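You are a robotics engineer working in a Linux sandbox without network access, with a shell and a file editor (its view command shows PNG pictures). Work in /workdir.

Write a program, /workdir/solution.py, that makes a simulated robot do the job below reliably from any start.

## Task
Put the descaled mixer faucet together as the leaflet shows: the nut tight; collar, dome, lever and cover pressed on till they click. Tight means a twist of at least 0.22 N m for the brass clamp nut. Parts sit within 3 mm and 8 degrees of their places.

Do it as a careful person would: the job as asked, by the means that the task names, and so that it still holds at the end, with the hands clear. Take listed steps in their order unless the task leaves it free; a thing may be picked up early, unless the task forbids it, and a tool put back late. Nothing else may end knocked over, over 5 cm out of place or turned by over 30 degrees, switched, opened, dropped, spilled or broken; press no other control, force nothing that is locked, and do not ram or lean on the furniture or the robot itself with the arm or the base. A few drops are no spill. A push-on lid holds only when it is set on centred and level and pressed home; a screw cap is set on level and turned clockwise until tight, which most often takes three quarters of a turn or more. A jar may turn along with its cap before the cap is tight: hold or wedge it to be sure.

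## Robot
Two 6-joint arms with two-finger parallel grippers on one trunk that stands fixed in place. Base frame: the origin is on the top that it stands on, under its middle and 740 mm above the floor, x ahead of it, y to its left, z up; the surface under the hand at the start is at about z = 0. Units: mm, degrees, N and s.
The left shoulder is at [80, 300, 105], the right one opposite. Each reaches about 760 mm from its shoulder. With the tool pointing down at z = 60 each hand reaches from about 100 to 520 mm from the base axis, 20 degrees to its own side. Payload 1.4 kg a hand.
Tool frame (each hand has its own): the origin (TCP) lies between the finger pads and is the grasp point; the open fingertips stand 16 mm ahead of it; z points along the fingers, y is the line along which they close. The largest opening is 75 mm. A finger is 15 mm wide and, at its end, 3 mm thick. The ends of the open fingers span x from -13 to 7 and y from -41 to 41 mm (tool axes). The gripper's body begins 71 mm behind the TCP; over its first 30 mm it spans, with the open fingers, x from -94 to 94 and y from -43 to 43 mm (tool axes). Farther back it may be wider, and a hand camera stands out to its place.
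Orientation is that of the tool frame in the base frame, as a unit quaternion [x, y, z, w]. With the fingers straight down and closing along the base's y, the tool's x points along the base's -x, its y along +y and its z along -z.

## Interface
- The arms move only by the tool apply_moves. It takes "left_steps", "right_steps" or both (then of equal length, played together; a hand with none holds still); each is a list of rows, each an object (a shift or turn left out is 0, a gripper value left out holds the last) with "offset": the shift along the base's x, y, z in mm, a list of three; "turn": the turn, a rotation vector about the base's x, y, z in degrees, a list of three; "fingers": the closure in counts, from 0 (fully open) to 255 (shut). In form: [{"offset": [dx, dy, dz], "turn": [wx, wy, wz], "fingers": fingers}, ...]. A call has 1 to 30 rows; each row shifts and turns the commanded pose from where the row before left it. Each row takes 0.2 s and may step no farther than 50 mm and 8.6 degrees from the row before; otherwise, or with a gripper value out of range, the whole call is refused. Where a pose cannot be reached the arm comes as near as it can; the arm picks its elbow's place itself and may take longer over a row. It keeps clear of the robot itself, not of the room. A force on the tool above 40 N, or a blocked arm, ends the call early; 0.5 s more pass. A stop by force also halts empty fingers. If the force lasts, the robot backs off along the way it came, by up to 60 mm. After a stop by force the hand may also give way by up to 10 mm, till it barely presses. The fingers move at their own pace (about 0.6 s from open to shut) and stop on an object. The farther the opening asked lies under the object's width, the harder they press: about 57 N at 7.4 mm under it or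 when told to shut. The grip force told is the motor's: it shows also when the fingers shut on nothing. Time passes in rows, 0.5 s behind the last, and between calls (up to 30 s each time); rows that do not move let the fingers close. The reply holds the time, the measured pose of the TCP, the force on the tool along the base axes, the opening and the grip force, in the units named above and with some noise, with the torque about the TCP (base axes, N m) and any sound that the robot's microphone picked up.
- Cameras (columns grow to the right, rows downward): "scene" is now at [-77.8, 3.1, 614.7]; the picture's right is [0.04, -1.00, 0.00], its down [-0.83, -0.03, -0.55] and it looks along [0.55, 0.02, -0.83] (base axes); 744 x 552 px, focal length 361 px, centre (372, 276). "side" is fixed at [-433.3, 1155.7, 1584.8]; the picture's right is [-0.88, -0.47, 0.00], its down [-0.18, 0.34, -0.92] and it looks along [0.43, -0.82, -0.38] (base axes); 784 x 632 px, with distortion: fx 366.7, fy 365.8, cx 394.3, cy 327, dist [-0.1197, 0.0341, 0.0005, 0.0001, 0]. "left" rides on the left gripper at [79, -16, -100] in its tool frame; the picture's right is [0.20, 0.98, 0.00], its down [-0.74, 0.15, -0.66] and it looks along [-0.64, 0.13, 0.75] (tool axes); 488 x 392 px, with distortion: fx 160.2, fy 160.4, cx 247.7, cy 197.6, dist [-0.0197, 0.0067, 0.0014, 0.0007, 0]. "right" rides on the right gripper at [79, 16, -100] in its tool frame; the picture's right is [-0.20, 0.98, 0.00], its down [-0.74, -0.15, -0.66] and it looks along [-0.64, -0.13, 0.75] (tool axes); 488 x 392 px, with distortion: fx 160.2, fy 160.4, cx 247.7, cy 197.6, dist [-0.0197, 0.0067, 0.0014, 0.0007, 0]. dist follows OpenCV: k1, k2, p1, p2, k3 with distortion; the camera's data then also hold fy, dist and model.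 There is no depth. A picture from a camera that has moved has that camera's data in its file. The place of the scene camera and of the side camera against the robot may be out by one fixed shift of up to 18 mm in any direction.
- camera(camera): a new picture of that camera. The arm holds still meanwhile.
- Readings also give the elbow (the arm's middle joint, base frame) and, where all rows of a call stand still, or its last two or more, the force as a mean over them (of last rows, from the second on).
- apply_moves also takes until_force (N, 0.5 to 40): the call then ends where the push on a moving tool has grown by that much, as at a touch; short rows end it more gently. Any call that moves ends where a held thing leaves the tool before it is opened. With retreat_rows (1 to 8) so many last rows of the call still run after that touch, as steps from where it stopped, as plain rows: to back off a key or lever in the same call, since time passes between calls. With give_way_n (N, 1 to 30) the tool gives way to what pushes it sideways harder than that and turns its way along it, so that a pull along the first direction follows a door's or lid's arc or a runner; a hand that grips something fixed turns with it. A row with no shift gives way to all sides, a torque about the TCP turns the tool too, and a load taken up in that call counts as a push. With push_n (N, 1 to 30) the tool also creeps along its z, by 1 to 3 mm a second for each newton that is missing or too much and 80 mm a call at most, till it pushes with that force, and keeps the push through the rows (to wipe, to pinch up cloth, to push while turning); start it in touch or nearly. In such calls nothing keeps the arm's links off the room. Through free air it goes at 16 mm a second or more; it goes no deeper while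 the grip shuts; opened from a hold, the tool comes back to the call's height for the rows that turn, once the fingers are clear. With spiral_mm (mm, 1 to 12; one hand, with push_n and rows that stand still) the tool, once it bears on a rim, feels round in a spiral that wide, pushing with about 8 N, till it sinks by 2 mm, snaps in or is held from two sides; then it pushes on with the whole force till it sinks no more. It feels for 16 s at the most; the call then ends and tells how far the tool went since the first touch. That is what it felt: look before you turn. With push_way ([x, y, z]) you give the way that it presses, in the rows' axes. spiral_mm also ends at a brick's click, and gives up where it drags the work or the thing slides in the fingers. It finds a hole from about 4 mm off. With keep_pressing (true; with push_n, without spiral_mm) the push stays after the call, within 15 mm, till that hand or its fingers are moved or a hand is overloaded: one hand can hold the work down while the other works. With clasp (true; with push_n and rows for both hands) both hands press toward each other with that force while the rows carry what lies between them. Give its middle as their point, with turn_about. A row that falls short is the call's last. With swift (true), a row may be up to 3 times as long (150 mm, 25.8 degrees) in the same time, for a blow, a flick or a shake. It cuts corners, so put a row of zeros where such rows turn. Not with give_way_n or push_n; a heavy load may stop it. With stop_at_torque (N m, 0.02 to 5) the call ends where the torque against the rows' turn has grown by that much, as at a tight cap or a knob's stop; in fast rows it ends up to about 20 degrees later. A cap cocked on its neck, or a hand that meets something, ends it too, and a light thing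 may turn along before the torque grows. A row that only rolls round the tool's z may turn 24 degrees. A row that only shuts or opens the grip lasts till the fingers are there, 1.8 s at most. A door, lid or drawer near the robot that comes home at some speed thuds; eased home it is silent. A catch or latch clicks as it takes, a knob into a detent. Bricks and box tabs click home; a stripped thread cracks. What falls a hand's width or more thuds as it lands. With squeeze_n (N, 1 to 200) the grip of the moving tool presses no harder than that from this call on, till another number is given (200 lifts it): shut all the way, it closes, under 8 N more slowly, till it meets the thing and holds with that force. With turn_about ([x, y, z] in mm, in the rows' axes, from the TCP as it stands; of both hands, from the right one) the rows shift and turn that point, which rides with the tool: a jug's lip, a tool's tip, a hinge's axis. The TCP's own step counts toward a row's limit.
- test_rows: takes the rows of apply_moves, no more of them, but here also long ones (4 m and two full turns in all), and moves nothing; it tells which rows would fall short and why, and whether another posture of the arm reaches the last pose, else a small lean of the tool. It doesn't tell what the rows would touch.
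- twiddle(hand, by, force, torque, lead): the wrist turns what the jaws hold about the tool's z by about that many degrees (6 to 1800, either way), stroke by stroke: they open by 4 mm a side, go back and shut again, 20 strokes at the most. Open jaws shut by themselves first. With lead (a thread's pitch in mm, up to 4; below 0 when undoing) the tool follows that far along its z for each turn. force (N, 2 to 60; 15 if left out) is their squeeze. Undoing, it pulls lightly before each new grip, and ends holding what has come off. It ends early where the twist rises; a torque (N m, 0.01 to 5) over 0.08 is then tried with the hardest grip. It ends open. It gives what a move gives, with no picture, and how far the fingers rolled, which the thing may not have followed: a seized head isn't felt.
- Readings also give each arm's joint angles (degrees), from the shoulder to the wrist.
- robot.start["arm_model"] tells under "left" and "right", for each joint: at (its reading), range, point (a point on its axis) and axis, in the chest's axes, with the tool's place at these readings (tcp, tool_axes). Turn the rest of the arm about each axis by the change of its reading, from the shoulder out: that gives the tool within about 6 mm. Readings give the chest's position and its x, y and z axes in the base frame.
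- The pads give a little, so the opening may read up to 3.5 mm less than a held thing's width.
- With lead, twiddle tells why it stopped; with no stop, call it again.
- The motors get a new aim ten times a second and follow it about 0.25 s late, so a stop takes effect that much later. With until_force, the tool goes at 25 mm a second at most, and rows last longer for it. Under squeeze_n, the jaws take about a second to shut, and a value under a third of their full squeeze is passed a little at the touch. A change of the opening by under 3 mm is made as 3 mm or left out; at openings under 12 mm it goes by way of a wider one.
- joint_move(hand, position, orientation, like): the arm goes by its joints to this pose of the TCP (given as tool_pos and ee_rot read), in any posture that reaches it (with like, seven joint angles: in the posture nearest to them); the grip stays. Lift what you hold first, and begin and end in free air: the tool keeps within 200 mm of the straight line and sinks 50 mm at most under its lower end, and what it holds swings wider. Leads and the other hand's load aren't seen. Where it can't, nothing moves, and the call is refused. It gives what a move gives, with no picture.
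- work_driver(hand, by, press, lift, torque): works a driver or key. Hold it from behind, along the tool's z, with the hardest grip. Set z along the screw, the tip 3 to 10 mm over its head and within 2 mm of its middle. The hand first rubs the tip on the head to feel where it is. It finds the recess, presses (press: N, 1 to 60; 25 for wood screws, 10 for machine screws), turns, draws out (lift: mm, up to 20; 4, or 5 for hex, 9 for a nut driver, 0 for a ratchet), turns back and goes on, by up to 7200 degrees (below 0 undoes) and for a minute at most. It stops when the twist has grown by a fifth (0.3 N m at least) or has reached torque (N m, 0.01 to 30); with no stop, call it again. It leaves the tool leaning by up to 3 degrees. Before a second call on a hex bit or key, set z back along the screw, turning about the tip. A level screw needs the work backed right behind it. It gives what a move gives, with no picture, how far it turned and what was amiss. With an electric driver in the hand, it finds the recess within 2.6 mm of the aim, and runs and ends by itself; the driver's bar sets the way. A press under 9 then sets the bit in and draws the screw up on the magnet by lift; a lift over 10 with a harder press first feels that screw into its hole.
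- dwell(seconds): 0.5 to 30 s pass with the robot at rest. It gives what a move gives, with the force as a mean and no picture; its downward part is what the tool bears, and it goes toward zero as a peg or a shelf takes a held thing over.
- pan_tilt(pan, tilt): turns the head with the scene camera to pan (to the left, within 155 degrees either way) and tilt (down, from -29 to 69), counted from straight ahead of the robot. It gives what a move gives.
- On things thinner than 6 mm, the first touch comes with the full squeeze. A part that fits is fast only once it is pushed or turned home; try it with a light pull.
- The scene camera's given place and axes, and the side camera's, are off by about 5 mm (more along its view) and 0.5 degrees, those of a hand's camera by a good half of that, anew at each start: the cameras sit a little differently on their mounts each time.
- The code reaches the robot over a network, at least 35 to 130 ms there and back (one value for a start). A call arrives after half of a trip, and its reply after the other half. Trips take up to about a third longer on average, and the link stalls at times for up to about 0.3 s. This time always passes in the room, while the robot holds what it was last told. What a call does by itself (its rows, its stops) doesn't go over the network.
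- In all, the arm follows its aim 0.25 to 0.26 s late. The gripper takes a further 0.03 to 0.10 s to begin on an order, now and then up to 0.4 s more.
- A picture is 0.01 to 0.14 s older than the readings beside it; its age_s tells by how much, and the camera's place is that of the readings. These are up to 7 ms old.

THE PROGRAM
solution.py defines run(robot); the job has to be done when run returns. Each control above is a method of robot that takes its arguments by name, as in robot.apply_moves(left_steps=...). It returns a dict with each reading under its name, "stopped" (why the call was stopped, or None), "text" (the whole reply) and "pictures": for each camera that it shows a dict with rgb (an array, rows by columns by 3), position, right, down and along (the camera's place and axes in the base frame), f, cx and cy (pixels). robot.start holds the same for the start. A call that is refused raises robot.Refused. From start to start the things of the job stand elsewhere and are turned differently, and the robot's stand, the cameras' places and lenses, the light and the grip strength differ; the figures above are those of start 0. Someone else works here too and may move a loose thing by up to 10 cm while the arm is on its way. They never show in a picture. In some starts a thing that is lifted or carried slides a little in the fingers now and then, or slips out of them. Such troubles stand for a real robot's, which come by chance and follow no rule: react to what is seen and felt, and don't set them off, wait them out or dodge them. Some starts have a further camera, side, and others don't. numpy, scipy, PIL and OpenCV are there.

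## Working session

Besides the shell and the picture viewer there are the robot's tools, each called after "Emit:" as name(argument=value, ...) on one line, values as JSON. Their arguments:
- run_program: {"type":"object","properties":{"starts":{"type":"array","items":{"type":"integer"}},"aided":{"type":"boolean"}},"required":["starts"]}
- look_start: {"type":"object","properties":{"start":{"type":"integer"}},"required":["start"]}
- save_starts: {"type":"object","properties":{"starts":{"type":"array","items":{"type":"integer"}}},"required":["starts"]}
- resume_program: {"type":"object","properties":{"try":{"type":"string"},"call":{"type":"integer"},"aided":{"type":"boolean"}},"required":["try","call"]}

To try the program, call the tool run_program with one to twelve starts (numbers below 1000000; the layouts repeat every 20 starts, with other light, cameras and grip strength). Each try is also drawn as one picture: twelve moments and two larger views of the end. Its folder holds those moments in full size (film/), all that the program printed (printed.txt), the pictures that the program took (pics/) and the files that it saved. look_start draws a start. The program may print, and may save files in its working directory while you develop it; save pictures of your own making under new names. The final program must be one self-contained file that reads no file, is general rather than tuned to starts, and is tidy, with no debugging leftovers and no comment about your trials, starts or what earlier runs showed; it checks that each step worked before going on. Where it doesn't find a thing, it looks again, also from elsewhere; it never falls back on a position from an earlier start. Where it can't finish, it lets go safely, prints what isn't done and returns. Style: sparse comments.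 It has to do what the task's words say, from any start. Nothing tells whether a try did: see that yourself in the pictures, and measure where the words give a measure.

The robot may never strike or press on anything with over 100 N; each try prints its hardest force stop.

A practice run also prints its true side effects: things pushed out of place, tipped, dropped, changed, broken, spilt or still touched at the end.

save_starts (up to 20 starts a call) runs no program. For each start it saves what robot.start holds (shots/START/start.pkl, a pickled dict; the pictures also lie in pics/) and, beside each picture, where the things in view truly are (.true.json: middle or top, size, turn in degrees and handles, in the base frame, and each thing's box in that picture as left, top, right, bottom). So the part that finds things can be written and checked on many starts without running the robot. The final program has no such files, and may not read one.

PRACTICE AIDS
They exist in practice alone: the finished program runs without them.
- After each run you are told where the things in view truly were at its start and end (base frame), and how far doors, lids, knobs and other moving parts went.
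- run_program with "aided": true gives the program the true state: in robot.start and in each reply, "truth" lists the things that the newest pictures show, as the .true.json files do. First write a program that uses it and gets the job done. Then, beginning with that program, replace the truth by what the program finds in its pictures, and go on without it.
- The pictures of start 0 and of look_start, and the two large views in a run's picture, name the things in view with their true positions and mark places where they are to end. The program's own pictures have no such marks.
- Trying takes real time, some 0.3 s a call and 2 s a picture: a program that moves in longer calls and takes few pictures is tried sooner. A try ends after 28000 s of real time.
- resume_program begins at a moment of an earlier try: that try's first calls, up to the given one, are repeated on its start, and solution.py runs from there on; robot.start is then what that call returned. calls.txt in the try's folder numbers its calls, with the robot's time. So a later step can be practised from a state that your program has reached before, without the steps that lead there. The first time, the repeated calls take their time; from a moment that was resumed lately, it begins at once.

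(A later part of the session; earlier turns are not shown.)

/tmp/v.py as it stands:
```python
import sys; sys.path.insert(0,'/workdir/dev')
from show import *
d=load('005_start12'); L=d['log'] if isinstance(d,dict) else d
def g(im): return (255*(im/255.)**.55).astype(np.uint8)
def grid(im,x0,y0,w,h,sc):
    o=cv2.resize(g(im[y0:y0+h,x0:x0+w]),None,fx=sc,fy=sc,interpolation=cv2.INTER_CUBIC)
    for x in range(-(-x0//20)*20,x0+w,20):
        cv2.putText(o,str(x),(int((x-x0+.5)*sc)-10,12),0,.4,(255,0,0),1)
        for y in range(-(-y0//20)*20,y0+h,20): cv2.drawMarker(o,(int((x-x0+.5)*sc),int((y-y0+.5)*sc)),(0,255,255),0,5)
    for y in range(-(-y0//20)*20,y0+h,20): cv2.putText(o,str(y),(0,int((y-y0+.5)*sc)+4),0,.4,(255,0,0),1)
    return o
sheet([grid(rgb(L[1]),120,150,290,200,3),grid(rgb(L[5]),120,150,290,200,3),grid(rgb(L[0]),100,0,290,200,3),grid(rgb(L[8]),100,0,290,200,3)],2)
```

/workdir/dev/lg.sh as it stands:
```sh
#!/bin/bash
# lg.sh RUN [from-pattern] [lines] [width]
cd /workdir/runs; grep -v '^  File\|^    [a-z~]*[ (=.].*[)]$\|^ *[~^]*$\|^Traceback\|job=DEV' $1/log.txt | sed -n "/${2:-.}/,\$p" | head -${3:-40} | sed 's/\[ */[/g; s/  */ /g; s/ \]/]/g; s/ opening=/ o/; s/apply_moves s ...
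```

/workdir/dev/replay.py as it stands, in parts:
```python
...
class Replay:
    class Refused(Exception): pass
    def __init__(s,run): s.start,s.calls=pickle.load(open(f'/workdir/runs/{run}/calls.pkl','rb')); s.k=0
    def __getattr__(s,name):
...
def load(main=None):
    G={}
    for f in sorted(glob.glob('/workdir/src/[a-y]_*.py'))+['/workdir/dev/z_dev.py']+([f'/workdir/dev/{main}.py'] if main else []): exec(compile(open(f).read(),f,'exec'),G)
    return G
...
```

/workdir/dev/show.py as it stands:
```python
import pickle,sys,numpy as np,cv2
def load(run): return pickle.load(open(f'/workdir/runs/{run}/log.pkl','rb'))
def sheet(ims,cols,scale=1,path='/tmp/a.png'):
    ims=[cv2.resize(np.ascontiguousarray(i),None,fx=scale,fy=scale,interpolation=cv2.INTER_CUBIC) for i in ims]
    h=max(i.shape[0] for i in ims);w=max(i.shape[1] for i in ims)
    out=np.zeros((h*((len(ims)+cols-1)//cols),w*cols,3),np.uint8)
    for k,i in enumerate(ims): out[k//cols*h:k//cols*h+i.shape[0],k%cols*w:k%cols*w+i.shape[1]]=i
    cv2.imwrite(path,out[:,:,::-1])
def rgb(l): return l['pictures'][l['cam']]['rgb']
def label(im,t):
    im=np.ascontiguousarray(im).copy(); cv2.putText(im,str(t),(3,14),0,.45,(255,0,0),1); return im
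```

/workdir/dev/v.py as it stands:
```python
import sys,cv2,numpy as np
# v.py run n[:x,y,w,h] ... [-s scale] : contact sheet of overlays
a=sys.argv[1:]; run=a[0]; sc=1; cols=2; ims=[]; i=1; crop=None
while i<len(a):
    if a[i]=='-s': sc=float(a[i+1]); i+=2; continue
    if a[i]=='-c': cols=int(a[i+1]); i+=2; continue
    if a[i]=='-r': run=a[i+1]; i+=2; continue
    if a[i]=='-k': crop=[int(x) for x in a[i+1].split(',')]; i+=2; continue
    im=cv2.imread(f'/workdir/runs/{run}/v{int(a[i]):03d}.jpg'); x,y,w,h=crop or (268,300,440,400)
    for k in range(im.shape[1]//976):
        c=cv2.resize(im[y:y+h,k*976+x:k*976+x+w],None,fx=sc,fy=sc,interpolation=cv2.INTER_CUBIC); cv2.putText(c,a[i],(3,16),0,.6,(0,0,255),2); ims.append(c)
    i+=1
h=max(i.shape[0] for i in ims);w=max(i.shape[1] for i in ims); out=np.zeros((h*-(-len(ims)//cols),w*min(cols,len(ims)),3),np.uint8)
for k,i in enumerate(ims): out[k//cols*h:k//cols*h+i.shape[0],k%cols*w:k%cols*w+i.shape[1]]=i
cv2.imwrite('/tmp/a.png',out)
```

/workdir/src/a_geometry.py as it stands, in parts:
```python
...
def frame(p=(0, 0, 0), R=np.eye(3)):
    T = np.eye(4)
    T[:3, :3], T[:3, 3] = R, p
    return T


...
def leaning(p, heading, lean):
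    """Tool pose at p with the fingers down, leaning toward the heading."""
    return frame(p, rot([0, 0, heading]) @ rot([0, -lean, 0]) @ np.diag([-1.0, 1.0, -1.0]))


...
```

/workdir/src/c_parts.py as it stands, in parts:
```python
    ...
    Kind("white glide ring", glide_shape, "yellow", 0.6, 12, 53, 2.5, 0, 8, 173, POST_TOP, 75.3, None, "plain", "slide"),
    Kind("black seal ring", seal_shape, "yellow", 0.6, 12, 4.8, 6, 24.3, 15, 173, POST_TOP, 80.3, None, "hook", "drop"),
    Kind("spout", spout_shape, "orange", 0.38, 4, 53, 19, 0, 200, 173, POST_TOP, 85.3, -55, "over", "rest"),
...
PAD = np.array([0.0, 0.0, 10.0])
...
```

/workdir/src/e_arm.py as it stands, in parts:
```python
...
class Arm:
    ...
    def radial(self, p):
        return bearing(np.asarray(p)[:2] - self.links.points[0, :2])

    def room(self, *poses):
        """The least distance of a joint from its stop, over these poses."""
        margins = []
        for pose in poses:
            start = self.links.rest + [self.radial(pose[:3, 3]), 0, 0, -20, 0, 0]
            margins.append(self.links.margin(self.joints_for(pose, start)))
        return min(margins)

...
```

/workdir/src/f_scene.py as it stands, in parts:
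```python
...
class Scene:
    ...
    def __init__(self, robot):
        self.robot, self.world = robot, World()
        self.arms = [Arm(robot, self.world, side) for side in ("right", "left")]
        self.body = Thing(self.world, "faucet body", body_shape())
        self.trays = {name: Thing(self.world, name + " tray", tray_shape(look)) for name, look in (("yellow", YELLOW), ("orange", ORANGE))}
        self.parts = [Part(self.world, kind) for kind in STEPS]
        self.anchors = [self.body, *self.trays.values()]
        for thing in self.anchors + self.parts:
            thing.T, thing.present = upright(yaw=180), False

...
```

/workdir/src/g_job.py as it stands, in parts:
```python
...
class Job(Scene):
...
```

View /workdir/start0/pics/000_scene.png

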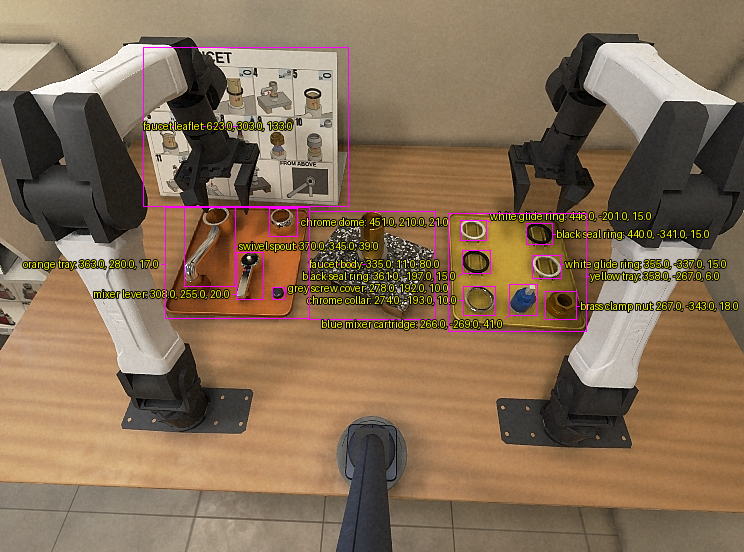

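```bash
cd /workdir; ls runs | tail -30; ls shots; dev/lg.sh 026_start1 . 200 170 | head -150
```

```text
016_start0
016_start3
017_start0
018_start0
018_start3
019_start0
020_start0
021_start0
022_start0
023_start0
024_start0
025_start0
026_start0
026_start1
026_start108
026_start109
026_start110
026_start119
026_start2
026_start3
026_start4
026_start5
026_start6
026_start7
re_012_start12
re_012_start5
re_017_start0
re_023_start0
re_024_start0
re_026_start108
0
1
10
11
12
13
14
15
16
17
18
19
2
3
4
5
6
7
8
9
[6] find b.76(16,-2,0,1) #1 joints=[-0.1 -0.1 -0. -2.6 2.5 0.1]
[10] tie b.76(17,-8,0,-2) #2 joints=[-0.3 -0.2 0. -2.4 3.1 2.5]
[14] tie b.79(11,0,0,0) #3 joints=[0.5 -0.1 -0.2 -2.6 1.2 -0.7]
[18] find b.76(11,0,0,0) yell.62(10,-1,0,0) #4 joints=[0.6 -0.2 0. -2.5 2.5 2.2]
[22] find b.72(9,-1,0,0) yell.61(8,-2,0,0) WR.89(10,-2,0) BR.88(9,-2,0) BR.80(8,-3,0) WR.87(9,-2,0) coll.65(8,-1,0) cart.54(9,-1,0,1) nut.69(8,-2,0) #5 joints=[0.6 -0.5 0
[26] find b.75(11,-2,0,-1) oran.71(11,-2,0,0) #6 joints=[0.4 0.3 -0.7 -2.5 0.7 -1.]
[30] find b.79(11,-2,0,-1) yell.65(8,-3,0,0) oran.72(11,-1,0,0) spou.57(14,-2,0,-1) dome.41(13,-2,0) leve.65(13,-2,0,0) cove.96(12,-1,0) #7 joints=[0.5 0.3 -0.8 -2.3 0.7 
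CHECKPOINT s call 30 cpu 16
[31] plan WR at [448.8 -254.3 12.] t0.0 y-180.0 arm=right heading=6.7 lean=42.0 post=38.7
[37] approach WR at [446.2 -253.9 12.] t0.0 y180.0 T[438 -251 12] t0 y-174 | yell.55 WR.73 #8
[40] approach WR at [446.2 -253.9 12.] t0.0 y180.0 T[438 -251 12] t0 y-174 | WR.67 #9
[45] gripped WR at [446.2 -253.9 12.] t0.0 y180.0 o52.7
[47] lifted WR at [446.7 -251.8 69.6] t1.1 y-179.9 p[0 0 0][0 1 0] T[438 -250 70] t0 y-174 | WR.58 #10 o52.7
CHECKPOINT 0a call 49 cpu 20
[51] align WR on [1.3 -0.3 173.6] t0.5 y22.7 p[-1 0 0][0 1 0] T[2 -1 173] t1 y28 b.79 WR.61 b.84 #11
[57] align WR on [0.7 -0.7 167.7] t0.1 y22.1 p[-1 0 0][0 1 0] T[1 -2 167] t1 y28 b.76 WR.63 b.82 #12
[65] depth WR on [-0.7 -0.1 158.3] t0.1 y22.1 p[-1 0 0][0 1 0] T[0 -1 158] t1 y28 b.74 WR.71 #13 o52.6
[67] depth WR on [-2.8 -1.7 156.6] t2.9 y22.3 p[-2 0 2][0 4 0] T[0 -1 157] t2 y28 b.71 WR.76 #14 o52.6
[69] depth WR on [-1.1 -0.6 151.2] t4.2 y22.4 p[-2 0 2][0 9 0] T[1 0 149] t4 y29 b.76 WR.81 #15 o52.6
[76] released WR on [0.1 0.1 75.5] t0.1 y22.5 T[1 0 75] t0 y29 b.75 WR.73 b.83 #16 heard=0
CHECKPOINT 0 call 76 cpu 24
[77] plan BR at [362.5 -263.6 11.9] t0.0 y-180.0 arm=right heading=6.9 lean=26.0 post=38.7
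[80] approach BR at [361.7 -263.5 11.9] t0.0 y-180.0 T[353 -261 12] t0 y-174 | yell.63 BR.87 #17
[83] approach BR at [361.8 -263.4 11.9] t0.0 y-180.0 T[353 -261 12] t0 y-174 | yell.59 BR.84 #18
[89] gripped BR at [361.8 -263.4 11.9] t0.0 y-180.0 o4.7
[91] lifted BR at [365. -261.2 72.4] t3.0 y-179.7 p[-1 0 1][-3 0 1] T[356 -258 71] t3 y-168 | BR.91 #19 o4.7
CHECKPOINT 1a call 93 cpu 26
[95] align BR on [1.1 -3.7 173.2] t0.6 y22.4 p[-1 0 1][-3 0 1] T[1 -4 172] t0 y33 b.66 WR.77 BR.85 b.81 WR.87 #20
[101] align BR on [-0.2 -1.3 166.4] t0.3 y22.0 p[-1 0 1][-3 0 1] T[1 -2 165] t0 y33 b.64 WR.71 BR.77 b.79 WR.88 #21
[116] released BR on [-0. -1.2 83.1] t0.2 y22.4 T[1 -1 145] t13 y33 b.52 BR.30 b.71 #22 heard=0
CHECKPOINT 1 call 116 cpu 30
[117] plan spou at [454.4 293.2 4.] t0.1 y178.9 arm=left heading=9.0 lean=26.0 post=-35.7
[123] approach spou at [453.6 293.4 4.1] t0.0 y180.0 T[440 295 4] t0 y-180 | oran.73 spou.58 #23
[126] approach spou at [453.8 293.2 3.9] t0.0 y179.8 T[440 295 4] t0 y-180 | oran.75 spou.44 #24
[130] gripped spou at [453.8 293.2 3.9] t0.0 y179.8 o53.5
[132] lifted spou at [450.6 292.2 54.5] t1.6 y-179.8 p[0 0 -1][0 0 0] T[438 295 52] t2 y-180 | spou.57 #25 o53.5
CHECKPOINT 2a call 134 cpu 33
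[136] align spou on [1.3 2.7 172.5] t0.5 y-54.8 p[0 0 -1][0 0 0] T[2 2 171] t1 y-56 b.54 spou.55 b.64 BR.44 #26
[142] align spou on [0.6 1.4 166.6] t0.3 y-54.8 p[0 0 -1][0 0 0] T[1 2 166] t1 y-56 b.56 BR.72 spou.56 b.70 BR.73 #27
[151] depth spou on [-0.2 -0.3 147.3] t0.8 y-55.2 p[0 0 -1][0 0 0] T[2 0 144] t2 y-57 b.56 BR.76 spou.56 #28 o53.5
[154] pressed n=5 z=110.6 force=8.4 limit=30.0
[160] released spou on [-0.3 0.2 84.7] t0.7 y-55.4 T[1 -1 81] t2 y-57 b.66 BR.41 spou.57 b.74 BR.69 #29 heard=0
CHECKPOINT 2 call 160 cpu 40
[161] plan BR at [461.5 -394.5 12.] t0.0 y180.0 arm=right heading=-13.2 lean=26.0 post=38.7
[167] approach BR at [461.5 -394.3 12.] t0.0 y180.0 T[454 -390 12] t0 y-174 | yell.67 BR.88 #30
[170] approach BR at [461.4 -393.9 11.9] t0.0 y180.0 T[454 -390 12] t0 y-174 | yell.63 BR.87 #31
[176] gripped BR at [461.4 -393.9 11.9] t0.0 y180.0 o5.0
[178] lifted BR at [465. -391.8 68.8] t0.6 y179.9 p[3 0 0][0 0 0] T[455 -387 69] t1 y-163 | BR.89 #32 o4.9
CHECKPOINT 3a call 180 cpu 42
[182] align BR on [1.4 -4.3 172.9] t0.2 y42.3 p[3 0 -1][-1 0 0] T[2 -4 172] t1 y59 b.60 spou.52 BR.84 b.77 spou.56 #33
[188] align BR on [2.4 2.2 163.2] t1.1 y41.9 p[3 0 -1][-1 0 0] T[3 1 162] t1 y58 b.62 spou.53 BR.80 b.78 spou.55 #34
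[203] released BR on [-0.1 -0.2 125.2] t0.1 y42.1 T[1 -1 142] t16 y60 b.54 spou.54 BR.28 b.60 spou.52 #35 heard=0
CHECKPOINT 3 call 203 cpu 46
[204] plan WR at [377.9 -403.7 12.] t0.0 y-180.0 arm=right heading=2.0 lean=26.0 post=38.4
[207] approach WR at [378.3 -402.3 12.] t0.0 y-180.0 T[370 -400 12] t0 y-174 | yell.62 WR.61 #36
[210] approach WR at [377.9 -402.3 12.] t0.0 y-180.0 T[370 -400 12] t0 y-174 | yell.55 WR.74 #37
[213] gripped WR at [377.9 -402.3 12.] t0.0 y-180.0 o52.9
[215] lifted WR at [378.7 -402.4 75.7] t0.6 y-180.0 p[0 0 0][0 1 0] T[371 -400 75] t0 y-174 | WR.77 #38 o52.9
CHECKPOINT 4a call 217 cpu 49
[219] align WR on [1.1 -2.6 170.2] t0.3 y28.0 p[1 0 0][0 0 0] T[1 -2 169] t1 y30 b.00 WR.70 b.62 BR.46 #39
[225] align WR on [-1.1 1.5 170.7] t0.4 y27.2 p[1 0 0][0 0 0] T[0 1 171] t1 y29 b.50 BR.47 WR.65 b.59 BR.47 #40
[235] depth WR on [-0.5 0.6 153.1] t0.1 y27.4 p[1 0 0][0 0 0] T[0 0 153] t0 y30 b.54 BR.60 WR.66 #41 o52.7
[241] released WR on [-0.3 -0.4 130.8] t0.3 y27.6 T[0 -1 130] t2 y30 b.65 BR.57 WR.77 b.76 BR.68 #42 heard=0
CHECKPOINT 4 call 241 cpu 58
[243] plan coll at [276.3 -272.2 4.] t0.0 y180.0 arm=right heading=-2.7 lean=26.0 post=38.5
[246] approach coll at [276.3 -272.4 4.] t0.0 y180.0 T[268 -270 4] t0 y-174 | coll.47 #43
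[250] approach coll at [276.5 -272.5 4.] t0.0 y180.0 T[268 -270 4] t0 y-174 | coll.46 #44
[256] gripped coll at [276.5 -272.5 4.] t0.0 y180.0 o54.7
[258] lifted coll at [277.2 -272.7 63.5] t0.4 y-180.0 p[0 0 1][0 0 0] T[267 -270 64] t0 y-174 | coll.58 #45 o54.7
CHECKPOINT 5a call 260 cpu 61
[262] align coll on [1.4 -0. 176.1] t0.5 y31.5 p[0 0 0][0 0 0] T[1 0 175] t1 y37 b.62 WR.60 coll.53 b.76 WR.71 #46
[268] align coll on [1.2 -1.7 167.2] t0.1 y32.4 p[0 0 0][0 0 0] T[1 -2 167] t0 y38 b.61 WR.63 coll.56 b.69 WR.67 #47
[277] depth coll on [-6.3 -2.8 158.6] t2.3 y32.5 p[0 0 0][0 1 0] T[-6 -3 159] t1 y38 b.61 WR.64 coll.56 #48 o54.7
[277] BLOCKED coll on [-6.3 -2.8 158.6] t2.3 y32.5
[280] align coll on [-6. -2.7 179.9] t3.4 y32.5 p[0 0 -1][0 1 0] T[-6 -3 179] t2 y38 b.65 WR.64 coll.57 b.77 WR.69 #49
[286] align coll on [0.5 1.1 166.5] t0.3 y32.5 p[0 0 -1][0 1 0] T[0 1 166] t2 y38 b.61 WR.64 coll.59 b.73 WR.69 #50
[297] depth coll on [-0.1 -0.2 148.1] t0.1 y32.4 p[0 0 -1][0 1 0] T[0 0 147] t1 y37 b.53 WR.63 coll.63 #51 o54.7
[299] pressed n=5 z=153.4 force=6.3 limit=25.4
[300] pressed n=12 z=152.1 force=13.3 limit=22.5
[301] pressed n=18 z=150.6 force=18.3 limit=19.8
 heard: snap
[302] pressed n=24 z=143.4 force=22.0 limit=17.0
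[308] released coll on [-0.4 -0.2 135.5] t0.2 y32.4 T[0 0 136] t0 y37 b.62 WR.60 coll.55 b.74 WR.71 #52 heard=1
CHECKPOINT 5 call 308 cpu 71
[316] approach cart at [279.4 -347.1 4.] t0.0 y-83.7 T[271 -346 4] t0 y-84 | yell.62 cart.58 #53
[319] approach cart at [279.4 -347.2 4.] t0.0 y-83.5 T[271 -346 4] t0 y-84 | yell.61 cart.56 #54
[322] gripped cart at [279.4 -347.2 4.] t0.0 y-83.5 o23.8
[329] plan cart at [280.8 -349.6 4.] t0.0 y138.1 arm=right heading=-12.6 lean=30.0 post=38.4
[335] approach cart at [280.7 -346.8 4.] t0.0 y138.5 T[271 -345 4] t0 y138 | yell.58 cart.68 #55
[338] approach cart at [280.3 -346.9 3.8] t0.0 y138.4 T[271 -345 4] t0 y138 | yell.52 cart.62 #56
[343] gripped cart at [280.3 -346.9 3.8] t0.0 y138.4 o23.8
[345] lifted cart at [277. -345.9 61.8] t0.6 y137.9 p[1 0 -1][0 0 0] T[268 -344 62] t1 y138 | cart.65 #57 o23.8
CHECKPOINT 6a call 347 cpu 78
[349] align cart on [3.3 -0.2 176.6] t0.7 y0.1 p[1 0 -2][0 0 0] T[3 -1 175] t1 y-0 b.58 coll.58 cart.58 b.73 coll.66 #58
[355] align cart on [0.6 -0.8 168.1] t0.0 y0.2 p[1 0 -2][0 0 0] T[1 -2 167] t0 y-0 b.57 coll.57 cart.64 b.74 coll.69 #59
[367] depth cart on [2.7 -1.8 162.] t0.4 y0.1 p[1 0 -2][0 0 0] T[2 -2 161] t0 y-1 b.54 coll.57 cart.57 #60 o23.8
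[369] depth cart on [2.7 -1.2 160.] t0.8 y0.1 p[1 0 -2][0 0 0] T[3 -2 159] t0 y-1 b.54 coll.57 cart.55 #61 o23.8
[371] depth cart on [2.4 -1.3 159.8] t1.5 y0.1 p[1 0 -2][0 0 0] T[3 -2 159] t1 y-1 b.54 coll.59 cart.56 #62 o23.8
[373] depth cart on [4.6 -1. 165.3] t1.5 y4.1 p[1 0 -2][0 0 0] T[5 -1 165] t1 y3 b.61 coll.58 cart.57 #63 o23.8
[375] depth cart on [4.3 -0.4 164.1] t1.4 y-3.9 p[1 0 -2][0 0 0] T[6 0 163] t1 y-5 b.55 coll.58 cart.58 #64 o23.8
[377] depth cart on [4.7 -1.1 163.1] t1.4 y8.0 p[1 0 -2][0 0 0] T[5 -1 162] t1 y7 b.56 coll.58 cart.57 #65 o23.8
[379] depth cart on [5.1 -0.1 163.6] t1.4 y-7.8 p[1 0 -2][0 0 0] T[6 -1 163] t1 y-9 b.57 coll.55 cart.60 #66 o23.8
[379] BLOCKED cart on [5.1 -0.1 163.6] t1.4 y-7.8
[385] align cart on [9.2 1.5 196.] t3.2 y-8.1 p[1 0 -2][0 0 0] T[11 2 194] t2 y-9 b.59 coll.59 cart.59 b.69 coll.65 #67
[389] align cart on [-0.3 -1.5 168.] t0.3 y0.4 p[1 0 -2][0 0 0] T[0 -2 167] t1 y-0 b.56 coll.59 cart.62 b.73 coll.66 #68
 right OOR: row 27 (row 27: joint 4 at its end (1 is at the shoulder); short by 8.0 mm and 1.0 degrees)
[402] depth cart on [-30.3 -18.4 168.3] t2.3 y-0.9 p[1 0 -2][0 0 0] T[-31 -20 165] t3 y-2 b.51 coll.57 cart.48 #69 o23.8
[404] depth cart on [1.6 2. 159.9] t1.6 y-0.4 p[1 0 -2][0 0 0] T[3 1 159] t1 y-1 b.55 coll.58 cart.56 #70 o23.8
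[406] depth cart on [0.8 -0.3 157.1] t1.8 y-0.1 p[1 0 -2][0 0 0] T[1 0 156] t1 y-1 b.57 coll.57 cart.52 #71 o23.8
[408] depth cart on [0.1 0.4 156.2] t1.7 y3.4 p[1 0 -2][0 0 0] T[1 -1 155] t1 y2 b.50 coll.59 cart.55 #72 o23.8
[410] depth cart on [-0.7 0.1 156.5] t1.7 y-4.6 p[1 0 -2][0 0 0] T[1 1 155] t1 y-6 b.58 coll.59 cart.57 #73 o23.8
[412] depth cart on [-0.1 -0.5 156.6] t1.8 y7.0 p[1 0 -2][0 0 0] T[1 -1 156] t1 y6 b.55 coll.57 cart.54 #74 o23.8
[414] depth cart on [2.4 1.4 152.2] t1.8 y-4.1 p[2 0 -1][-1 3 -1] T[1 0 152] t2 y-5 b.60 coll.61 cart.57 #75 o23.8
[416] pressed n=5 z=205.0 force=8.0 limit=26.8
[425] released cart on [-0. 0.4 127.] t0.1 y-0.4 T[0 0 127] t0 y-0 b.57 coll.59 cart.49 b.69 coll.62 #76 heard=0
CHECKPOINT 6 call 425 cpu 113
[426] plan nut at [290.2 -422.2 4.] t0.0 y180.0 arm=right heading=-27.9 lean=26.0 post=38.7
[429] approach nut at [290.8 -421.2 4.] t0.0 y180.0 T[283 -419 4] t0 y-174 | yell.55 nut.72 #77
[435] approach nut at [290.8 -421.3 4.] t0.0 y180.0 T[283 -419 4] t0 y-174 | nut.75 #78
[439] gripped nut at [290.8 -421.3 4.] t0.0 y180.0 o47.9
[441] lifted nut at [290.7 -421.7 63.1] t0.3 y179.9 p[0 0 -1][0 0 0] T[283 -419 63] t1 y-174 | nut.78 #79 o47.9
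CHECKPOINT 7a call 443 cpu 116
[445] align nut on [-5.1 -2.5 205.9] t0.3 y56.9 p[0 0 0][0 0 0] T[-4 -3 205] t1 y62 b.00 nut.85 b.66 cart.59 #80
[451] align nut on [0.2 -0.8 168.9] t0.4 y57.3 p[0 0 -1][0 0 0] T[1 -1 168] t1 y63 b.53 cart.59 nut.72 b.68 cart.64 #81
[462] depth nut on [0. 0.6 153.2] t0.3 y56.8 p[1 0 -1][0 0 0] T[0 0 153] t0 y62 b.53 cart.56 nut.58 #82 o47.9
[470] regrip nut on [3.2 -2.5 159.4] t2.1 y112.5 p[1 0 -1][0 0 0] T[0 0 153] t0 y17 b.56 cart.59 #83 z=152.8 span=[93.3 -6.7] idle=0.1
[480] regrip nut on [-0.7 -0.4 151.2] t0.1 y112.5 p[1 0 -1][0 0 0] T[0 0 153] t0 y-84 b.62 cart.59 #84 z=152.4 span=[93.3 -6.7] idle=0.12
[487] regrip nut on [0.5 -0.5 151.4] t0.2 y112.4 p[1 0 -1][0 0 0] T[0 0 152] t0 y176 b.65 cart.60 #85 z=152.0 span=[93.3 -6.7] idle=0.11
[494] regrip nut on [-1.3 -0.4 150.9] t0.3 y112.2 p[1 0 -1][0 0 0] T[0 0 152] t0 y75 b.63 cart.59 #86 z=151.5 span=[93.3 -6.7] idle=0.13
[502] regrip nut on [-0. 0.8 151.5] t0.3 y112.4 p[1 0 -1][0 0 0] T[0 0 151] t0 y-26 b.63 cart.63 #87 z=151.1 span=[93.3 -6.7] idle=0.14
[509] regrip nut on [-0.6 -0.3 150.8] t0.2 y112.3 p[1 0 -1][0 0 0] T[0 0 151] t0 y-127 b.64 cart.63 #88 z=150.7 span=[93.3 -6.7] idle=0.11
[516] regrip nut on [0. -0.4 150.5] t0.1 y112.6 p[1 0 -1][0 0 0] T[0 0 151] t0 y132 b.63 cart.63 #89 z=150.3 span=[93.3 -6.7] idle=0.09
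[523] regrip nut on [-3.9 -0.3 149.8] t0.3 y112.3 p[1 0 -1][0 0 0] T[0 0 150] t0 y31 b.56 cart.60 #90 z=149.9 span=[93.3 -6.7] idle=0.13
[532] regrip nut on [2.7 0.3 149.4] t0.2 y112.5 p[1 0 -1][0 0 0] T[0 0 150] t0 y-69 b.66 cart.61 #91 z=149.5 span=[93.3 -6.7] idle=0.14
[539] regrip nut on [-0.3 0.4 148.] t0.0 y112.0 p[1 0 -1][0 0 0] T[0 0 149] t0 y-169 b.66 cart.64 #92 z=149.0 span=[93.3 -6.7] idle=0.09
[546] regrip nut on [-1.3 1.1 149.4] t0.2 y112.5 p[1 0 -1][0 0 0] T[0 0 149] t0 y90 b.65 cart.63 #93 z=149 span=[93.3 -6.7] idle=0.15
 apply_moves stopped: stopped in row 14 (right hand): the torque grew by the amount asked
[550] feel heading=53.5 at=55.0 m=0.02
[551] feel heading=52.0 at=54.6 m=0.05
[552] feel heading=50.5 at=53.4 m=0.06
[561] released nut on [-0.2 0.2 147.8] t0.3 y72.4 T[0 0 149] t0 y50 b.51 cart.55 nut.77 b.66 cart.65 #94 heard=0
CHECKPOINT 7 call 561 cpu 129
[562] plan dome at [464.6 157.6 4.] t0.0 y180.0 arm=left heading=-19.4 lean=34.0 post=-44.3
[568] approach dome at [462.8 157.3 4.] t0.0 y180.0 T[451 160 4] t0 y-180 | oran.77 dome.51 #95
[571] approach dome at [462.9 157.3 4.] t0.0 y180.0 T[451 160 4] t0 y-180 | oran.78 dome.45 #96
[577] gripped dome at [462.9 157.3 4.] t0.0 y180.0 o54.5
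[579] lifted dome at [462.8 156.6 61.8] t0.6 y179.9 p[-1 0 -1][0 0 0] T[450 159 61] t1 y-180 | dome.73 #97 o54.5
CHECKPOINT 8a call 581 cpu 131
[583] align dome on [1.1 3. 210.6] t0.7 y-35.0 p[-1 0 -1][0 1 0] T[1 4 211] t0 y-35 b.70 nut.63 dome.61 b.64 nut.64 #98
[589] align dome on [0.6 0.8 177.4] t0.2 y-34.7 p[-1 0 -1][0 1 0] T[1 2 177] t1 y-35 b.63 nut.65 dome.68 b.65 nut.68 #99
```

```bash
cd /workdir/dev; cat > t18.py <<'E'
from replay import *
import sys
for run in sys.argv[1:]:
    st,calls=pickle.load(open(f'/workdir/runs/{run}/calls.pkl','rb')); body=None; out=[]; last=None
    for k,(n,kw,r) in enumerate(calls[:260]):
        for t in r.get('truth') or []:
            if t['name']=='faucet body': body=np.array(t['centre'][:2])
        if body is None: continue
        s=[(round(t['centre'][2]),t['tilt']) for t in r.get('truth') or [] if t['name']=='black seal ring' and np.linalg.norm(body-t['centre'][:2])<40]
        if s and s!=last: out.append(f"{k+1}@{r['time']:.0f}:{s}"); last=s
    print(run,' '.join(out).replace(', ',',')[:420])
E
python t18.py 026_start{0,1,2,3,4,5,6,7}
```

```text
Traceback (most recent call last):
  File "/workdir/dev/t18.py", line 10, in <module>
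    if s and s!=last: out.append(f"{k+1}@{r['time']:.0f}:{s}"); last=s
                                          ~^^^^^^^^
KeyError: 'time'
```

```bash
cd /workdir/dev; sed -i "s/r\['time'\]/r.get('time',0)/" t18.py; python t18.py 026_start{0,1,2,3,4,5,6,7}; grep -A0 '^11[0-9]\|^10[0-9]' ../runs/026_start1/calls.txt | cut -c1-110 | head -22
```

```text
026_start0 91@126:[(172,1)] 94@129:[(166,0)] 95@130:[(167,0)] 96@132:[(170,0)] 97@0:[(171,0)] 99@135:[(170,0)] 100@136:[(167,0)] 101@138:[(166,0)] 102@139:[(167,0)] 104@142:[(169,7)] 105@143:[(166,7)] 107@147:[(159,8)] 108@148:[(155,19)] 132@182:[(154,14)] 138@190:[(154,13)] 147@205:[(119,10)] 149@214:[(83,1)] 177@253:[(173,1),(83,1)] 180@256:[(168,1),(83,1)] 181@257:[(167,1),(83,1)] 182@258:[(166,1),(83,1)] 183@260:[(168,1),(8
026_start1 93@128:[(175,0)] 96@131:[(167,0)] 97@132:[(168,0)] 103@139:[(167,0)] 104@140:[(165,0)] 105@142:[(164,0)] 107@144:[(168,7)] 108@145:[(164,7)] 109@147:[(165,7)] 110@148:[(166,7)] 111@150:[(160,6)] 112@152:[(154,13)] 137@186:[(153,10)] 138@187:[(83,0)] 152@215:[(83,1)] 156@220:[(82,0)] 180@252:[(175,1),(82,0)] 183@255:[(168,1),(82,0)] 184@257:[(171,0),(82,0)] 186@259:[(165,1),(82,0)] 189@262:[(168,0),(82,0)] 190@264:[(1
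026_start2 114@148:[(176,2)] 117@151:[(166,2)] 118@152:[(169,1)] 123@158:[(164,1)] 125@160:[(168,1)] 128@164:[(166,6)] 130@167:[(169,6)] 132@171:[(161,7)] 133@172:[(156,16)] 162@211:[(83,0)] 181@246:[(83,1)] 182@248:[(83,0)] 204@278:[(176,2),(83,0)] 207@281:[(165,2),(83,0)] 208@282:[(168,1),(83,0)] 209@284:[(169,1),(83,0)] 213@288:[(168,1),(83,0)] 215@290:[(170,6),(83,0)] 216@291:[(168,6),(83,0)] 217@294:[(162,7),(83,0)] 218@29
026_start3 99@138:[(177,1)] 102@143:[(169,0)] 103@144:[(169,1)] 104@146:[(170,1)] 108@151:[(167,1)] 110@153:[(167,6)] 111@155:[(169,6)] 112@157:[(162,6)] 113@158:[(83,0)] 155@224:[(83,1)] 158@229:[(82,0)] 183@265:[(172,2),(82,0)] 186@267:[(177,1),(82,0)] 187@269:[(169,1),(82,0)] 189@272:[(170,1),(82,0)] 192@276:[(167,2),(82,0)] 194@278:[(166,1),(82,0)] 196@281:[(168,8),(82,0)] 198@284:[(161,8),(82,0)] 199@285:[(128,2),(82,0)]
026_start4 92@132:[(174,1)] 95@134:[(167,0)] 96@136:[(170,0)] 97@138:[(171,0)] 100@141:[(165,0)] 101@142:[(166,0)] 103@144:[(167,6)] 104@147:[(160,7)] 105@148:[(155,28)] 126@179:[(156,30)] 129@183:[(156,28)] 132@192:[(83,0)]
026_start5 94@117:[(177,1)] 97@120:[(162,1)] 98@122:[(162,2)] 99@123:[(170,1)] 100@125:[(167,1)] 103@127:[(166,1)] 104@128:[(167,1)] 105@130:[(168,1)] 106@131:[(167,1)] 108@133:[(167,7)] 109@135:[(168,7)] 111@137:[(169,7)] 112@140:[(160,9)] 113@141:[(155,23)] 138@174:[(83,0)]
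026_start6 117@162:[(179,0)] 120@165:[(168,1)] 121@166:[(167,1)] 122@168:[(171,0)] 126@172:[(165,0)] 127@174:[(164,1)] 128@175:[(163,1)] 131@179:[(171,7)] 132@181:[(167,7)] 133@182:[(168,7)] 134@184:[(167,7)] 135@186:[(160,8)] 136@187:[(156,25)] 163@227:[(156,22)] 169@235:[(157,18)] 171@238:[(157,22)] 172@239:[(160,8)] 173@241:[(159,9)] 174@242:[(159,11)] 175@246:[(83,0)] 181@259:[(82,0)] 205@294:[(177,0),(82,0)] 208@297:[(169,
026_start7 89@124:[(177,2)] 92@128:[(167,1)] 93@129:[(165,1)] 94@131:[(169,0)] 98@135:[(164,0)] 99@137:[(167,0)] 100@138:[(165,0)] 101@139:[(167,0)] 103@142:[(166,7)] 104@144:[(160,7)] 105@145:[(155,20)] 130@180:[(154,16)] 138@192:[(154,15)] 143@202:[(112,10)] 145@210:[(83,0)] 146@211:[(83,1)] 149@215:[(82,0)] 174@251:[(172,0),(82,0)] 177@254:[(171,0),(82,0)] 178@255:[(168,0),(82,0)] 179@257:[(170,0),(82,0)] 182@260:[(165,0),(8
100 134.9 s camera
101 135.0 s camera
102 137.4 s apply_moves
103 138.8 s apply_moves
104 140.2 s apply_moves
105 141.6 s apply_moves
106 141.7 s test_rows
107 143.9 s apply_moves
108 145.3 s apply_moves
109 146.9 s apply_moves
110 148.3 s apply_moves
111 150.5 s apply_moves
112 151.7 s apply_moves
113 153.3 s apply_moves
114 154.5 s apply_moves
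115 154.6 s camera
116 155.7 s camera
117 156.1 s test_rows
118 156.2 s test_rows
119 156.3 s test_rows
```

```bash
cd /workdir/dev; for s in 0 1 2 4 5 6 7; do grep -m1 'released BR' ../runs/026_start$s/log.txt | cut -c1-150; done; python v.py 026_start1 -c 4 -s 1.2 -k 340,330,300,260 21 22 -r 026_start4 21 22
```

```text
[112] released BR on [ 0.  -0.  80.3] t0.0 y56.3 TRUE [  1   0 143] t19 y51 | body.56 BR.00 | body.70 #20 heard=0
[116] released BR on [-0.  -1.2 83.1] t0.2 y22.4 TRUE [  1  -1 145] t13 y33 | body.52 BR.30 | body.71 #22 heard=0
[137] released BR on [-0.  -0.  80.3] t0.0 y17.0 TRUE [  0  -1 143] t16 y15 | body.55 BR.00 | body.63 #26 heard=0
[109] released BR on [ 0.1 -1.8 83.5] t0.2 y24.3 TRUE [  2  -2 140] t28 y33 | body.55 WR.51 BR.31 | body.74 WR.79 #20 heard=0
[117] released BR on [ 0.  -0.  80.3] t0.0 y9.2 TRUE [  1  -1 138] t23 y14 | body.57 WR.51 BR.00 | body.71 WR.75 #23 heard=0
[140] released BR on [ 0.   0.  80.3] t0.0 y35.1 TRUE [  1  -2 142] t25 y35 | body.53 BR.00 | body.69 #27 heard=0
[109] released BR on [-0.3 -1.  83.4] t0.3 y55.8 TRUE [  1  -1 143] t20 y65 | body.58 BR.29 | body.66 #21 heard=0
```

View /tmp/a.png

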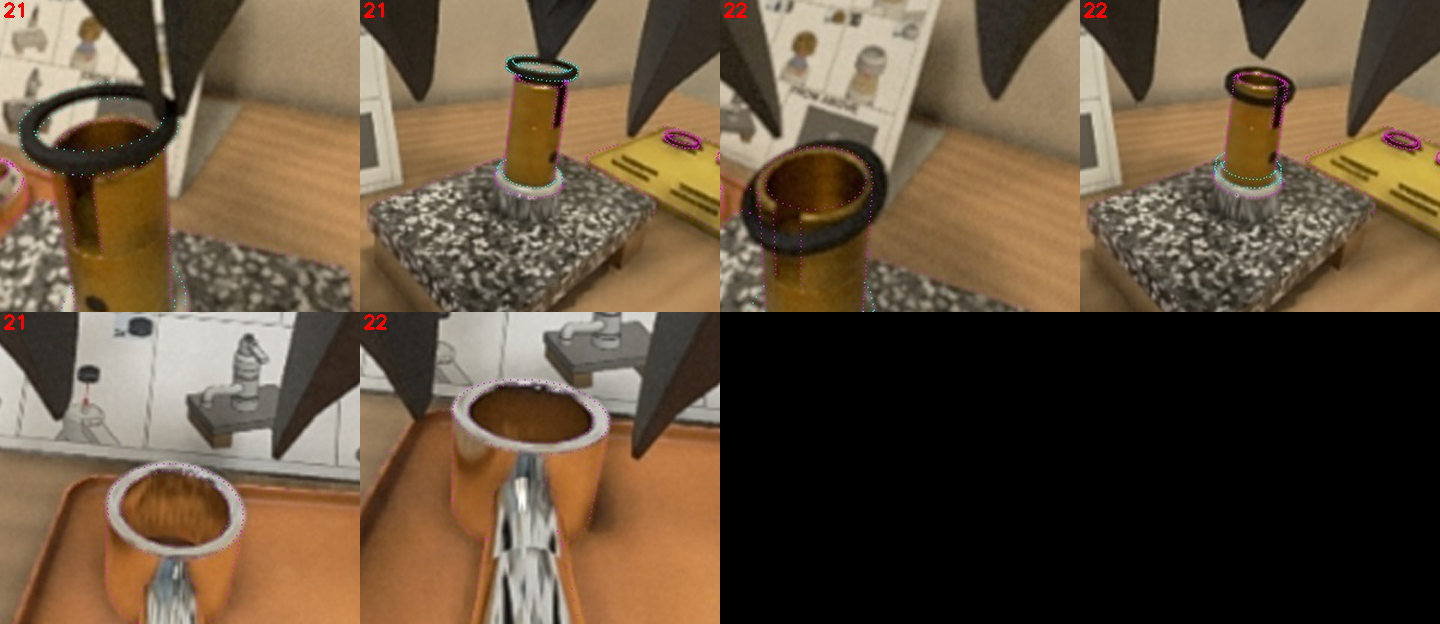

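```bash
cd /workdir; grep -l "left the tool" runs/0*/log.txt; grep -h "left the tool" runs/0*/log.txt | cut -c1-200 | head; cat dev/moved.py | head -20; python dev/moved.py 2>&1 | tail -20 | cut -c1-200; grep -h SETBACK runs/026*/log.txt | sed 's/\[[0-9]*\] //' | sort | uniq -c | sort -rn
```

```text
runs/016_start0/log.txt
    apply_moves stopped: stopped in row 28 (right hand): the held thing left the tool; the commanded pose is now the measured one | stopped in row 28 (right hand): the held thing left the tool; the co
"""moved.py RUN...: things whose true place jumped while no hand was within 60 mm."""
import sys,pickle,numpy as np
for run in sys.argv[1:]:
    st,calls=pickle.load(open(f'/workdir/runs/{run}/calls.pkl','rb')); last={}; near={}; out=[]
    for k,(n,kw,r) in enumerate([('s',{},st)]+calls):
        for key,c in last.items():
            for s in ('left','right'):
                if s+'_tool_pos' in r and np.linalg.norm(np.array(r[s+'_tool_pos'])-c[0])<50+35*('spout' in key[0] or 'lever' in key[0]): near[key]=1
        for t in r.get('truth') or []:
            c=np.array(t['centre']); keys=[q for q in last if q[0]==t['name']]
            key=min(keys,key=lambda q:np.linalg.norm(last[q][0]-c)) if keys else None
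            if key is None or 'ring' in t['name'] and len(keys)<2 and np.linalg.norm(last[key][0]-c)>110: key=(t['name'],len(keys))
            elif np.linalg.norm(last[key][0]-c)>(12 if 'body' not in key[0] and 'tray' not in key[0] else 5) and not near.get(key) and c[2]<85 and 'label' not in key[0] and abs(c[2]-last[key][0][2])<12: out.append(f"{t['name'].split()[-1]}@{k}{(c-last[key][0]).astype(int)}y{t['yaw']-last[key][1]:.0f}t{t['tilt']}")
            last[key]=(c,t['yaw']); near[key]=0
    print(run,*out[:6])
     14 SETBACK the left hand finds no free way
      8 SETBACK the lever can't be turned
      5 SETBACK the left hand can't get there
      5 SETBACK the grip missed the collar
      4 SETBACK the lever is not where it was
      3 SETBACK the right hand can't get there
      3 SETBACK the faucet is out of sight
      2 SETBACK the spout does not go on
      2 SETBACK the lever does not go on
      2 SETBACK the cartridge is not where it was
      2 SETBACK the cartridge does not go on
      1 SETBACK the nut is not where it was
      1 SETBACK the nut does not go on
      1 SETBACK the left hand met something
      1 SETBACK the grip missed the cartridge
      1 SETBACK the dome is not where it was
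```

```bash
cd /workdir/dev; cat > t19.py <<'E'
from replay import *
import json
G=load(); globals().update(G)
B=[]
for s in range(20):
    for f in sorted(glob.glob(f'/workdir/shots/{s}/pics/*.true.json')):
        d=json.load(open(f)); d=d if isinstance(d,list) else d.get('things',d)
        b=[t for t in d if t['name']=='faucet body']
        if b: B.append(b[0]['centre'][:2]+[b[0]['yaw']]); break
B=np.array(B); print(B.min(0),B.max(0)); print(B.round().astype(int).tolist())
job=Job(Replay('026_start1')); arm=job.arms[0]
for p in ((300,-40),(330,0),(380,40),(420,0)):
    for z in (165,180,215,240):
        print(p,z,[round(arm.room(leaning([*p,z],arm.radial(p),L)@frame(-PAD))) for L in (20,26,30,34,38,42,46,50)])
E
python t19.py
```

```text
[ 286. -145. -115.] [400.  66. -69.]
[[335, 11, -115], [387, -27, -80], [400, -20, -78], [302, -145, -95], [357, -53, -82], [301, 66, -102], [318, 37, -95], [286, -44, -104], [307, 65, -69], [350, 3, -114], [376, -4, -85], [347, -35, -72], [354, -3, -81], [377, 14, -111], [348, -3, -107], [368, -43, -71], [356, 11, -81], [361, -31, -84], [378, 5, -103], [320, -138, -85]]
(300, -40) 165 [20, 28, 34, 39, 45, 50, 55, 54]
(300, -40) 180 [17, 25, 30, 36, 41, 47, 52, 58]
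(300, -40) 215 [8, 16, 22, 28, 33, 39, 44, 50]
(300, -40) 240 [0, 10, 16, 22, 27, 33, 39, 44]
(330, 0) 165 [17, 27, 33, 39, 45, 51, 57, 63]
(330, 0) 180 [13, 23, 29, 35, 42, 48, 54, 60]
(330, 0) 215 [2, 13, 20, 27, 33, 40, 46, 52]
(330, 0) 240 [-11, 5, 13, 20, 27, 34, 40, 46]
(380, 40) 165 [4, 20, 28, 35, 42, 50, 56, 63]Traceback (most recent call last):
  File "/workdir/dev/t19.py", line 14, in <module>
    print(p,z,[round(arm.room(leaning([*p,z],arm.radial(p),L)@frame(-PAD))) for L in (20,26,30,34,38,42,46,50)])
               ~~~~~^^^^^^^^^^^^^^^^^^^^^^^^^^^^^^^^^^^^^^^^^^^^^^^^^^^^^^^
OverflowError: cannot convert float infinity to integer
```

```bash
cd /workdir/dev; sed -i 's/round(arm.room(leaning(\[\*p,z\],arm.radial(p),L)@frame(-PAD)))/int(max(-99,arm.room(leaning([*p,z],arm.radial(p),L)@frame(-PAD))))/; s/((300,-40),(330,0),(380,40),(420,0))/((318,66),(380,40),(420,20),(440,80),(302,-145))/; /^B=np.array/d' t19.py; python t19.py; cd ..; python dev/moved.py $(ls runs | grep '^0[0-9][0-9]_' | while read r; do test -f runs/$r/calls.pkl && echo $r; done) 2>&1 | awk 'NF>1' | cut -c1-200
```

```text
(318, 66) 165 [10, 22, 29, 36, 43, 50, 57, 63]
(318, 66) 180 [4, 18, 25, 33, 40, 46, 53, 60]
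(318, 66) 215 [-99, 6, 15, 23, 31, 38, 45, 52]
(318, 66) 240 [-99, -99, 5, 16, 24, 32, 39, 46]
(380, 40) 165 [4, 19, 27, 35, 42, 49, 56, 63]
(380, 40) 180 [-99, 14, 23, 31, 38, 46, 53, 60]
(380, 40) 215 [-99, -99, 11, 21, 29, 37, 44, 51]
(380, 40) 240 [-99, -99, -99, 12, 22, 30, 38, 45]
(420, 20) 165 [-99, 16, 25, 33, 41, 48, 55, 62]
(420, 20) 180 [-99, 10, 21, 29, 37, 45, 52, 59]
(420, 20) 215 [-99, -99, 6, 18, 27, 36, 43, 51]
(420, 20) 240 [-99, -99, -99, 6, 19, 29, 37, 45]
(440, 80) 165 [-99, -99, -99, 21, 33, 42, 51, 59]
(440, 80) 180 [-99, -99, -99, 12, 28, 38, 47, 55]
(440, 80) 215 [-99, -99, -99, -99, -99, 26, 37, 46]
(440, 80) 240 [-99, -99, -99, -99, -99, -99, 29, 39]
(302, -145) 165 [20, 27, 31, 36, 40, 44, 49, 45]
(302, -145) 180 [17, 24, 28, 32, 37, 41, 46, 49]
(302, -145) 215 [9, 16, 20, 25, 29, 34, 39, 43]
(302, -145) 240 [3, 10, 14, 19, 24, 29, 33, 38]
015_start0 ring@2[ 91 136   0]y0t0
022_start0 body@92[3 5 0]y-1t0 body@94[5 5 0]y-2t0 body@98[4 6 0]y-1t0 body@100[4 6 0]y-2t0 body@102[5 6 0]y-1t0 body@106[7 9 0]y-2t0
023_start0 lever@103[-15 -22 -10]y8t0
026_start0 body@615[ -80 -301    0]y2t0 tray@615[   2 -230    0]y30t0 body@618[-7  1  0]y-2t0 nut@618[-12  18  -6]y310t165 tray@698[-2 -7  0]y-2t0
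026_start3 dome@468[-26  71   0]y2t0
026_start4 spout@242[14 -4 -9]y3t8
026_start5 body@5[ 66 -32   0]y-1t0
```

```bash
cd /workdir; cat dev/stats.py | head -20; python dev/stats.py 026_ | cut -c1-260 | tail -22; dev/lg.sh 026_start4 "plan spou" 14 190
```

```text
"""stat.py PREFIX: met values per tag and part; in-hand shifts."""
import sys,re,glob,collections,numpy as np
M=collections.defaultdict(list); sl=[]
for f in sorted(sum((glob.glob(f'/workdir/runs/{p}*/log.txt') for p in sys.argv[1:]),[])):
    run=f.split('/')[-2]; prev=None
    for l in open(f):
        m=re.match(r'\[(\d+)\] (approach|lifted|align|released) (\S+)',l)
        if not m: continue
        n,tag,p=m.groups(); v=re.findall(r' '+p+r'([01]?\.\d\d)',l.split(' |')[1])
        if v: M[p,tag].append(float(v[-1]))
        q=re.search(r'palm \[(.*?)\]\[(.*?)\]',l)
        if q:
            x=np.array((q.group(1)+' '+q.group(2)).split(),float)
            if tag=='lifted': prev=0*x
            if prev is not None and (abs(x-prev)[:3].max()>=3 or abs(x-prev)[3:].max()>=4): sl.append(f"{run[4:].replace('start','s')}@{n} {tag[:2]} {p}{(x-prev).astype(int)}".replace('  ',' '))
            prev=x
for p in dict.fromkeys(k[0] for k in M): print(p,*[f"{t[:4]}:"+'/'.join(f'{x:.2f}'[1:] for x in np.percentile(M[p,t],[0,10,50])) for t in('approach','lifted','align','released') if M[p,t]])
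print('; '.join(sl))
WR appr:.60/.65/.73 lift:.51/.55/.66 alig:.50/.58/.64 rele:.28/.62/.74
BR appr:.71/.82/.87 lift:.74/.87/.90 alig:.72/.75/.81 rele:.00/.00/.29
spou appr:.00/.35/.53 lift:.00/.36/.50 alig:.00/.30/.38 rele:.28/.39/.52
coll appr:.00/.33/.46 lift:.56/.57/.61 alig:.49/.50/.56 rele:.46/.49/.56
cart appr:.52/.54/.62 lift:.53/.56/.61 alig:.38/.42/.57 rele:.42/.44/.49
nut appr:.00/.00/.73 lift:.30/.32/.77 alig:.35/.43/.61 rele:.71/.72/.76
dome appr:.36/.45/.48 lift:.58/.59/.67 alig:.50/.52/.59 rele:.53/.54/.56
leve appr:.00/.37/.51 lift:.00/.37/.48 alig:.36/.40/.56 rele:.55/.55/.56
cove appr:.76/.79/.85 lift:.39/.43/.59 alig:.85/.86/.91 rele:.70/.71/.76
s0@502 al nut[ 1 0 -6 2 8 -1]; s0@526 al nut[ 2 0 -2 1 14 -1]; s0@546 al nut[ 0  1 -3  1 -13 -1]; s0@576 al nut[ -1  0  2  0 -23 -2]; s0@590 al nut[-3 0 1 0 21 2]; s0@596 al nut[ 2 0 -6 0 -3 0]; s0@674 li nut[ 4 0 2 -4 21 3]; s1@178 li BR[3 0 0 0 0 0]; s108@22
[110] plan spou at [452.2 286.8 3.9] t0.0 y178.1 arm=left heading=-11.9 lean=26.0 post=-58.7
[116] approach spou at [451.8 286.5 4.1] t0.0 y177.9 T[440 295 4] t0 y-180 | oran.67 spou.63 #21
[119] approach spou at [451.6 286. 4.1] t0.1 y178.0 T[440 295 4] t0 y-180 | oran.63 spou.53 #22
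[122] gripped spou at [451.6 286. 4.1] t0.1 y178.0 o53.5
[124] lifted spou at [450.2 284.7 53.3] t1.5 y178.0 p[0 0 0][0 0 0] T[436 295 4] t10 y-180 | spou.00 #23 o53.3
CHECKPOINT 2a call 126 cpu 30
[128] align spou on [-20.1 -23.4 185.6] t4.7 y-53.0 p[0 0 0][0 0 0] T[-34 4 37] t59 y-62 b.61 spou.00 b.72 BR.48 #24
[134] align spou on [-9.5 23.9 181.1] t6.1 y-55.5 p[0 0 0][0 0 0] T[-10 23 103] t22 y-66 b.00 spou.00 b.66 BR.48 #25
[145] depth spou on [-12. 22.2 175.4] t7.9 y-55.3 p[0 0 0][0 0 0] T[-9 22 121] t15 y-65 b.00 spou.00 #26 o52.5
[145] BLOCKED spou on [-12. 22.2 175.4] t7.9 y-55.3
[148] align spou on [-11.9 23.3 176.6] t6.5 y-55.3 p[0 0 0][0 0 0] T[-9 23 126] t13 y-65 b.00 spou.00 b.69 BR.61 #27
 left OOR: row 3 (row 3: joint 4 at its end (1 is at the shoulder); short by 6.0 mm and 2.0 degrees)
[154] align spou on [-12.5 19.4 173.2] t5.7 y-55.1 p[0 0 0][0 0 0] T[-10 22 126] t13 y-65 b.00 spou.00 b.70 BR.65 #28
 left OOR: row 1 (row 1: joint 4 at its end (1 is at the shoulder); short by 5.0 mm and 2.0 degrees)
```

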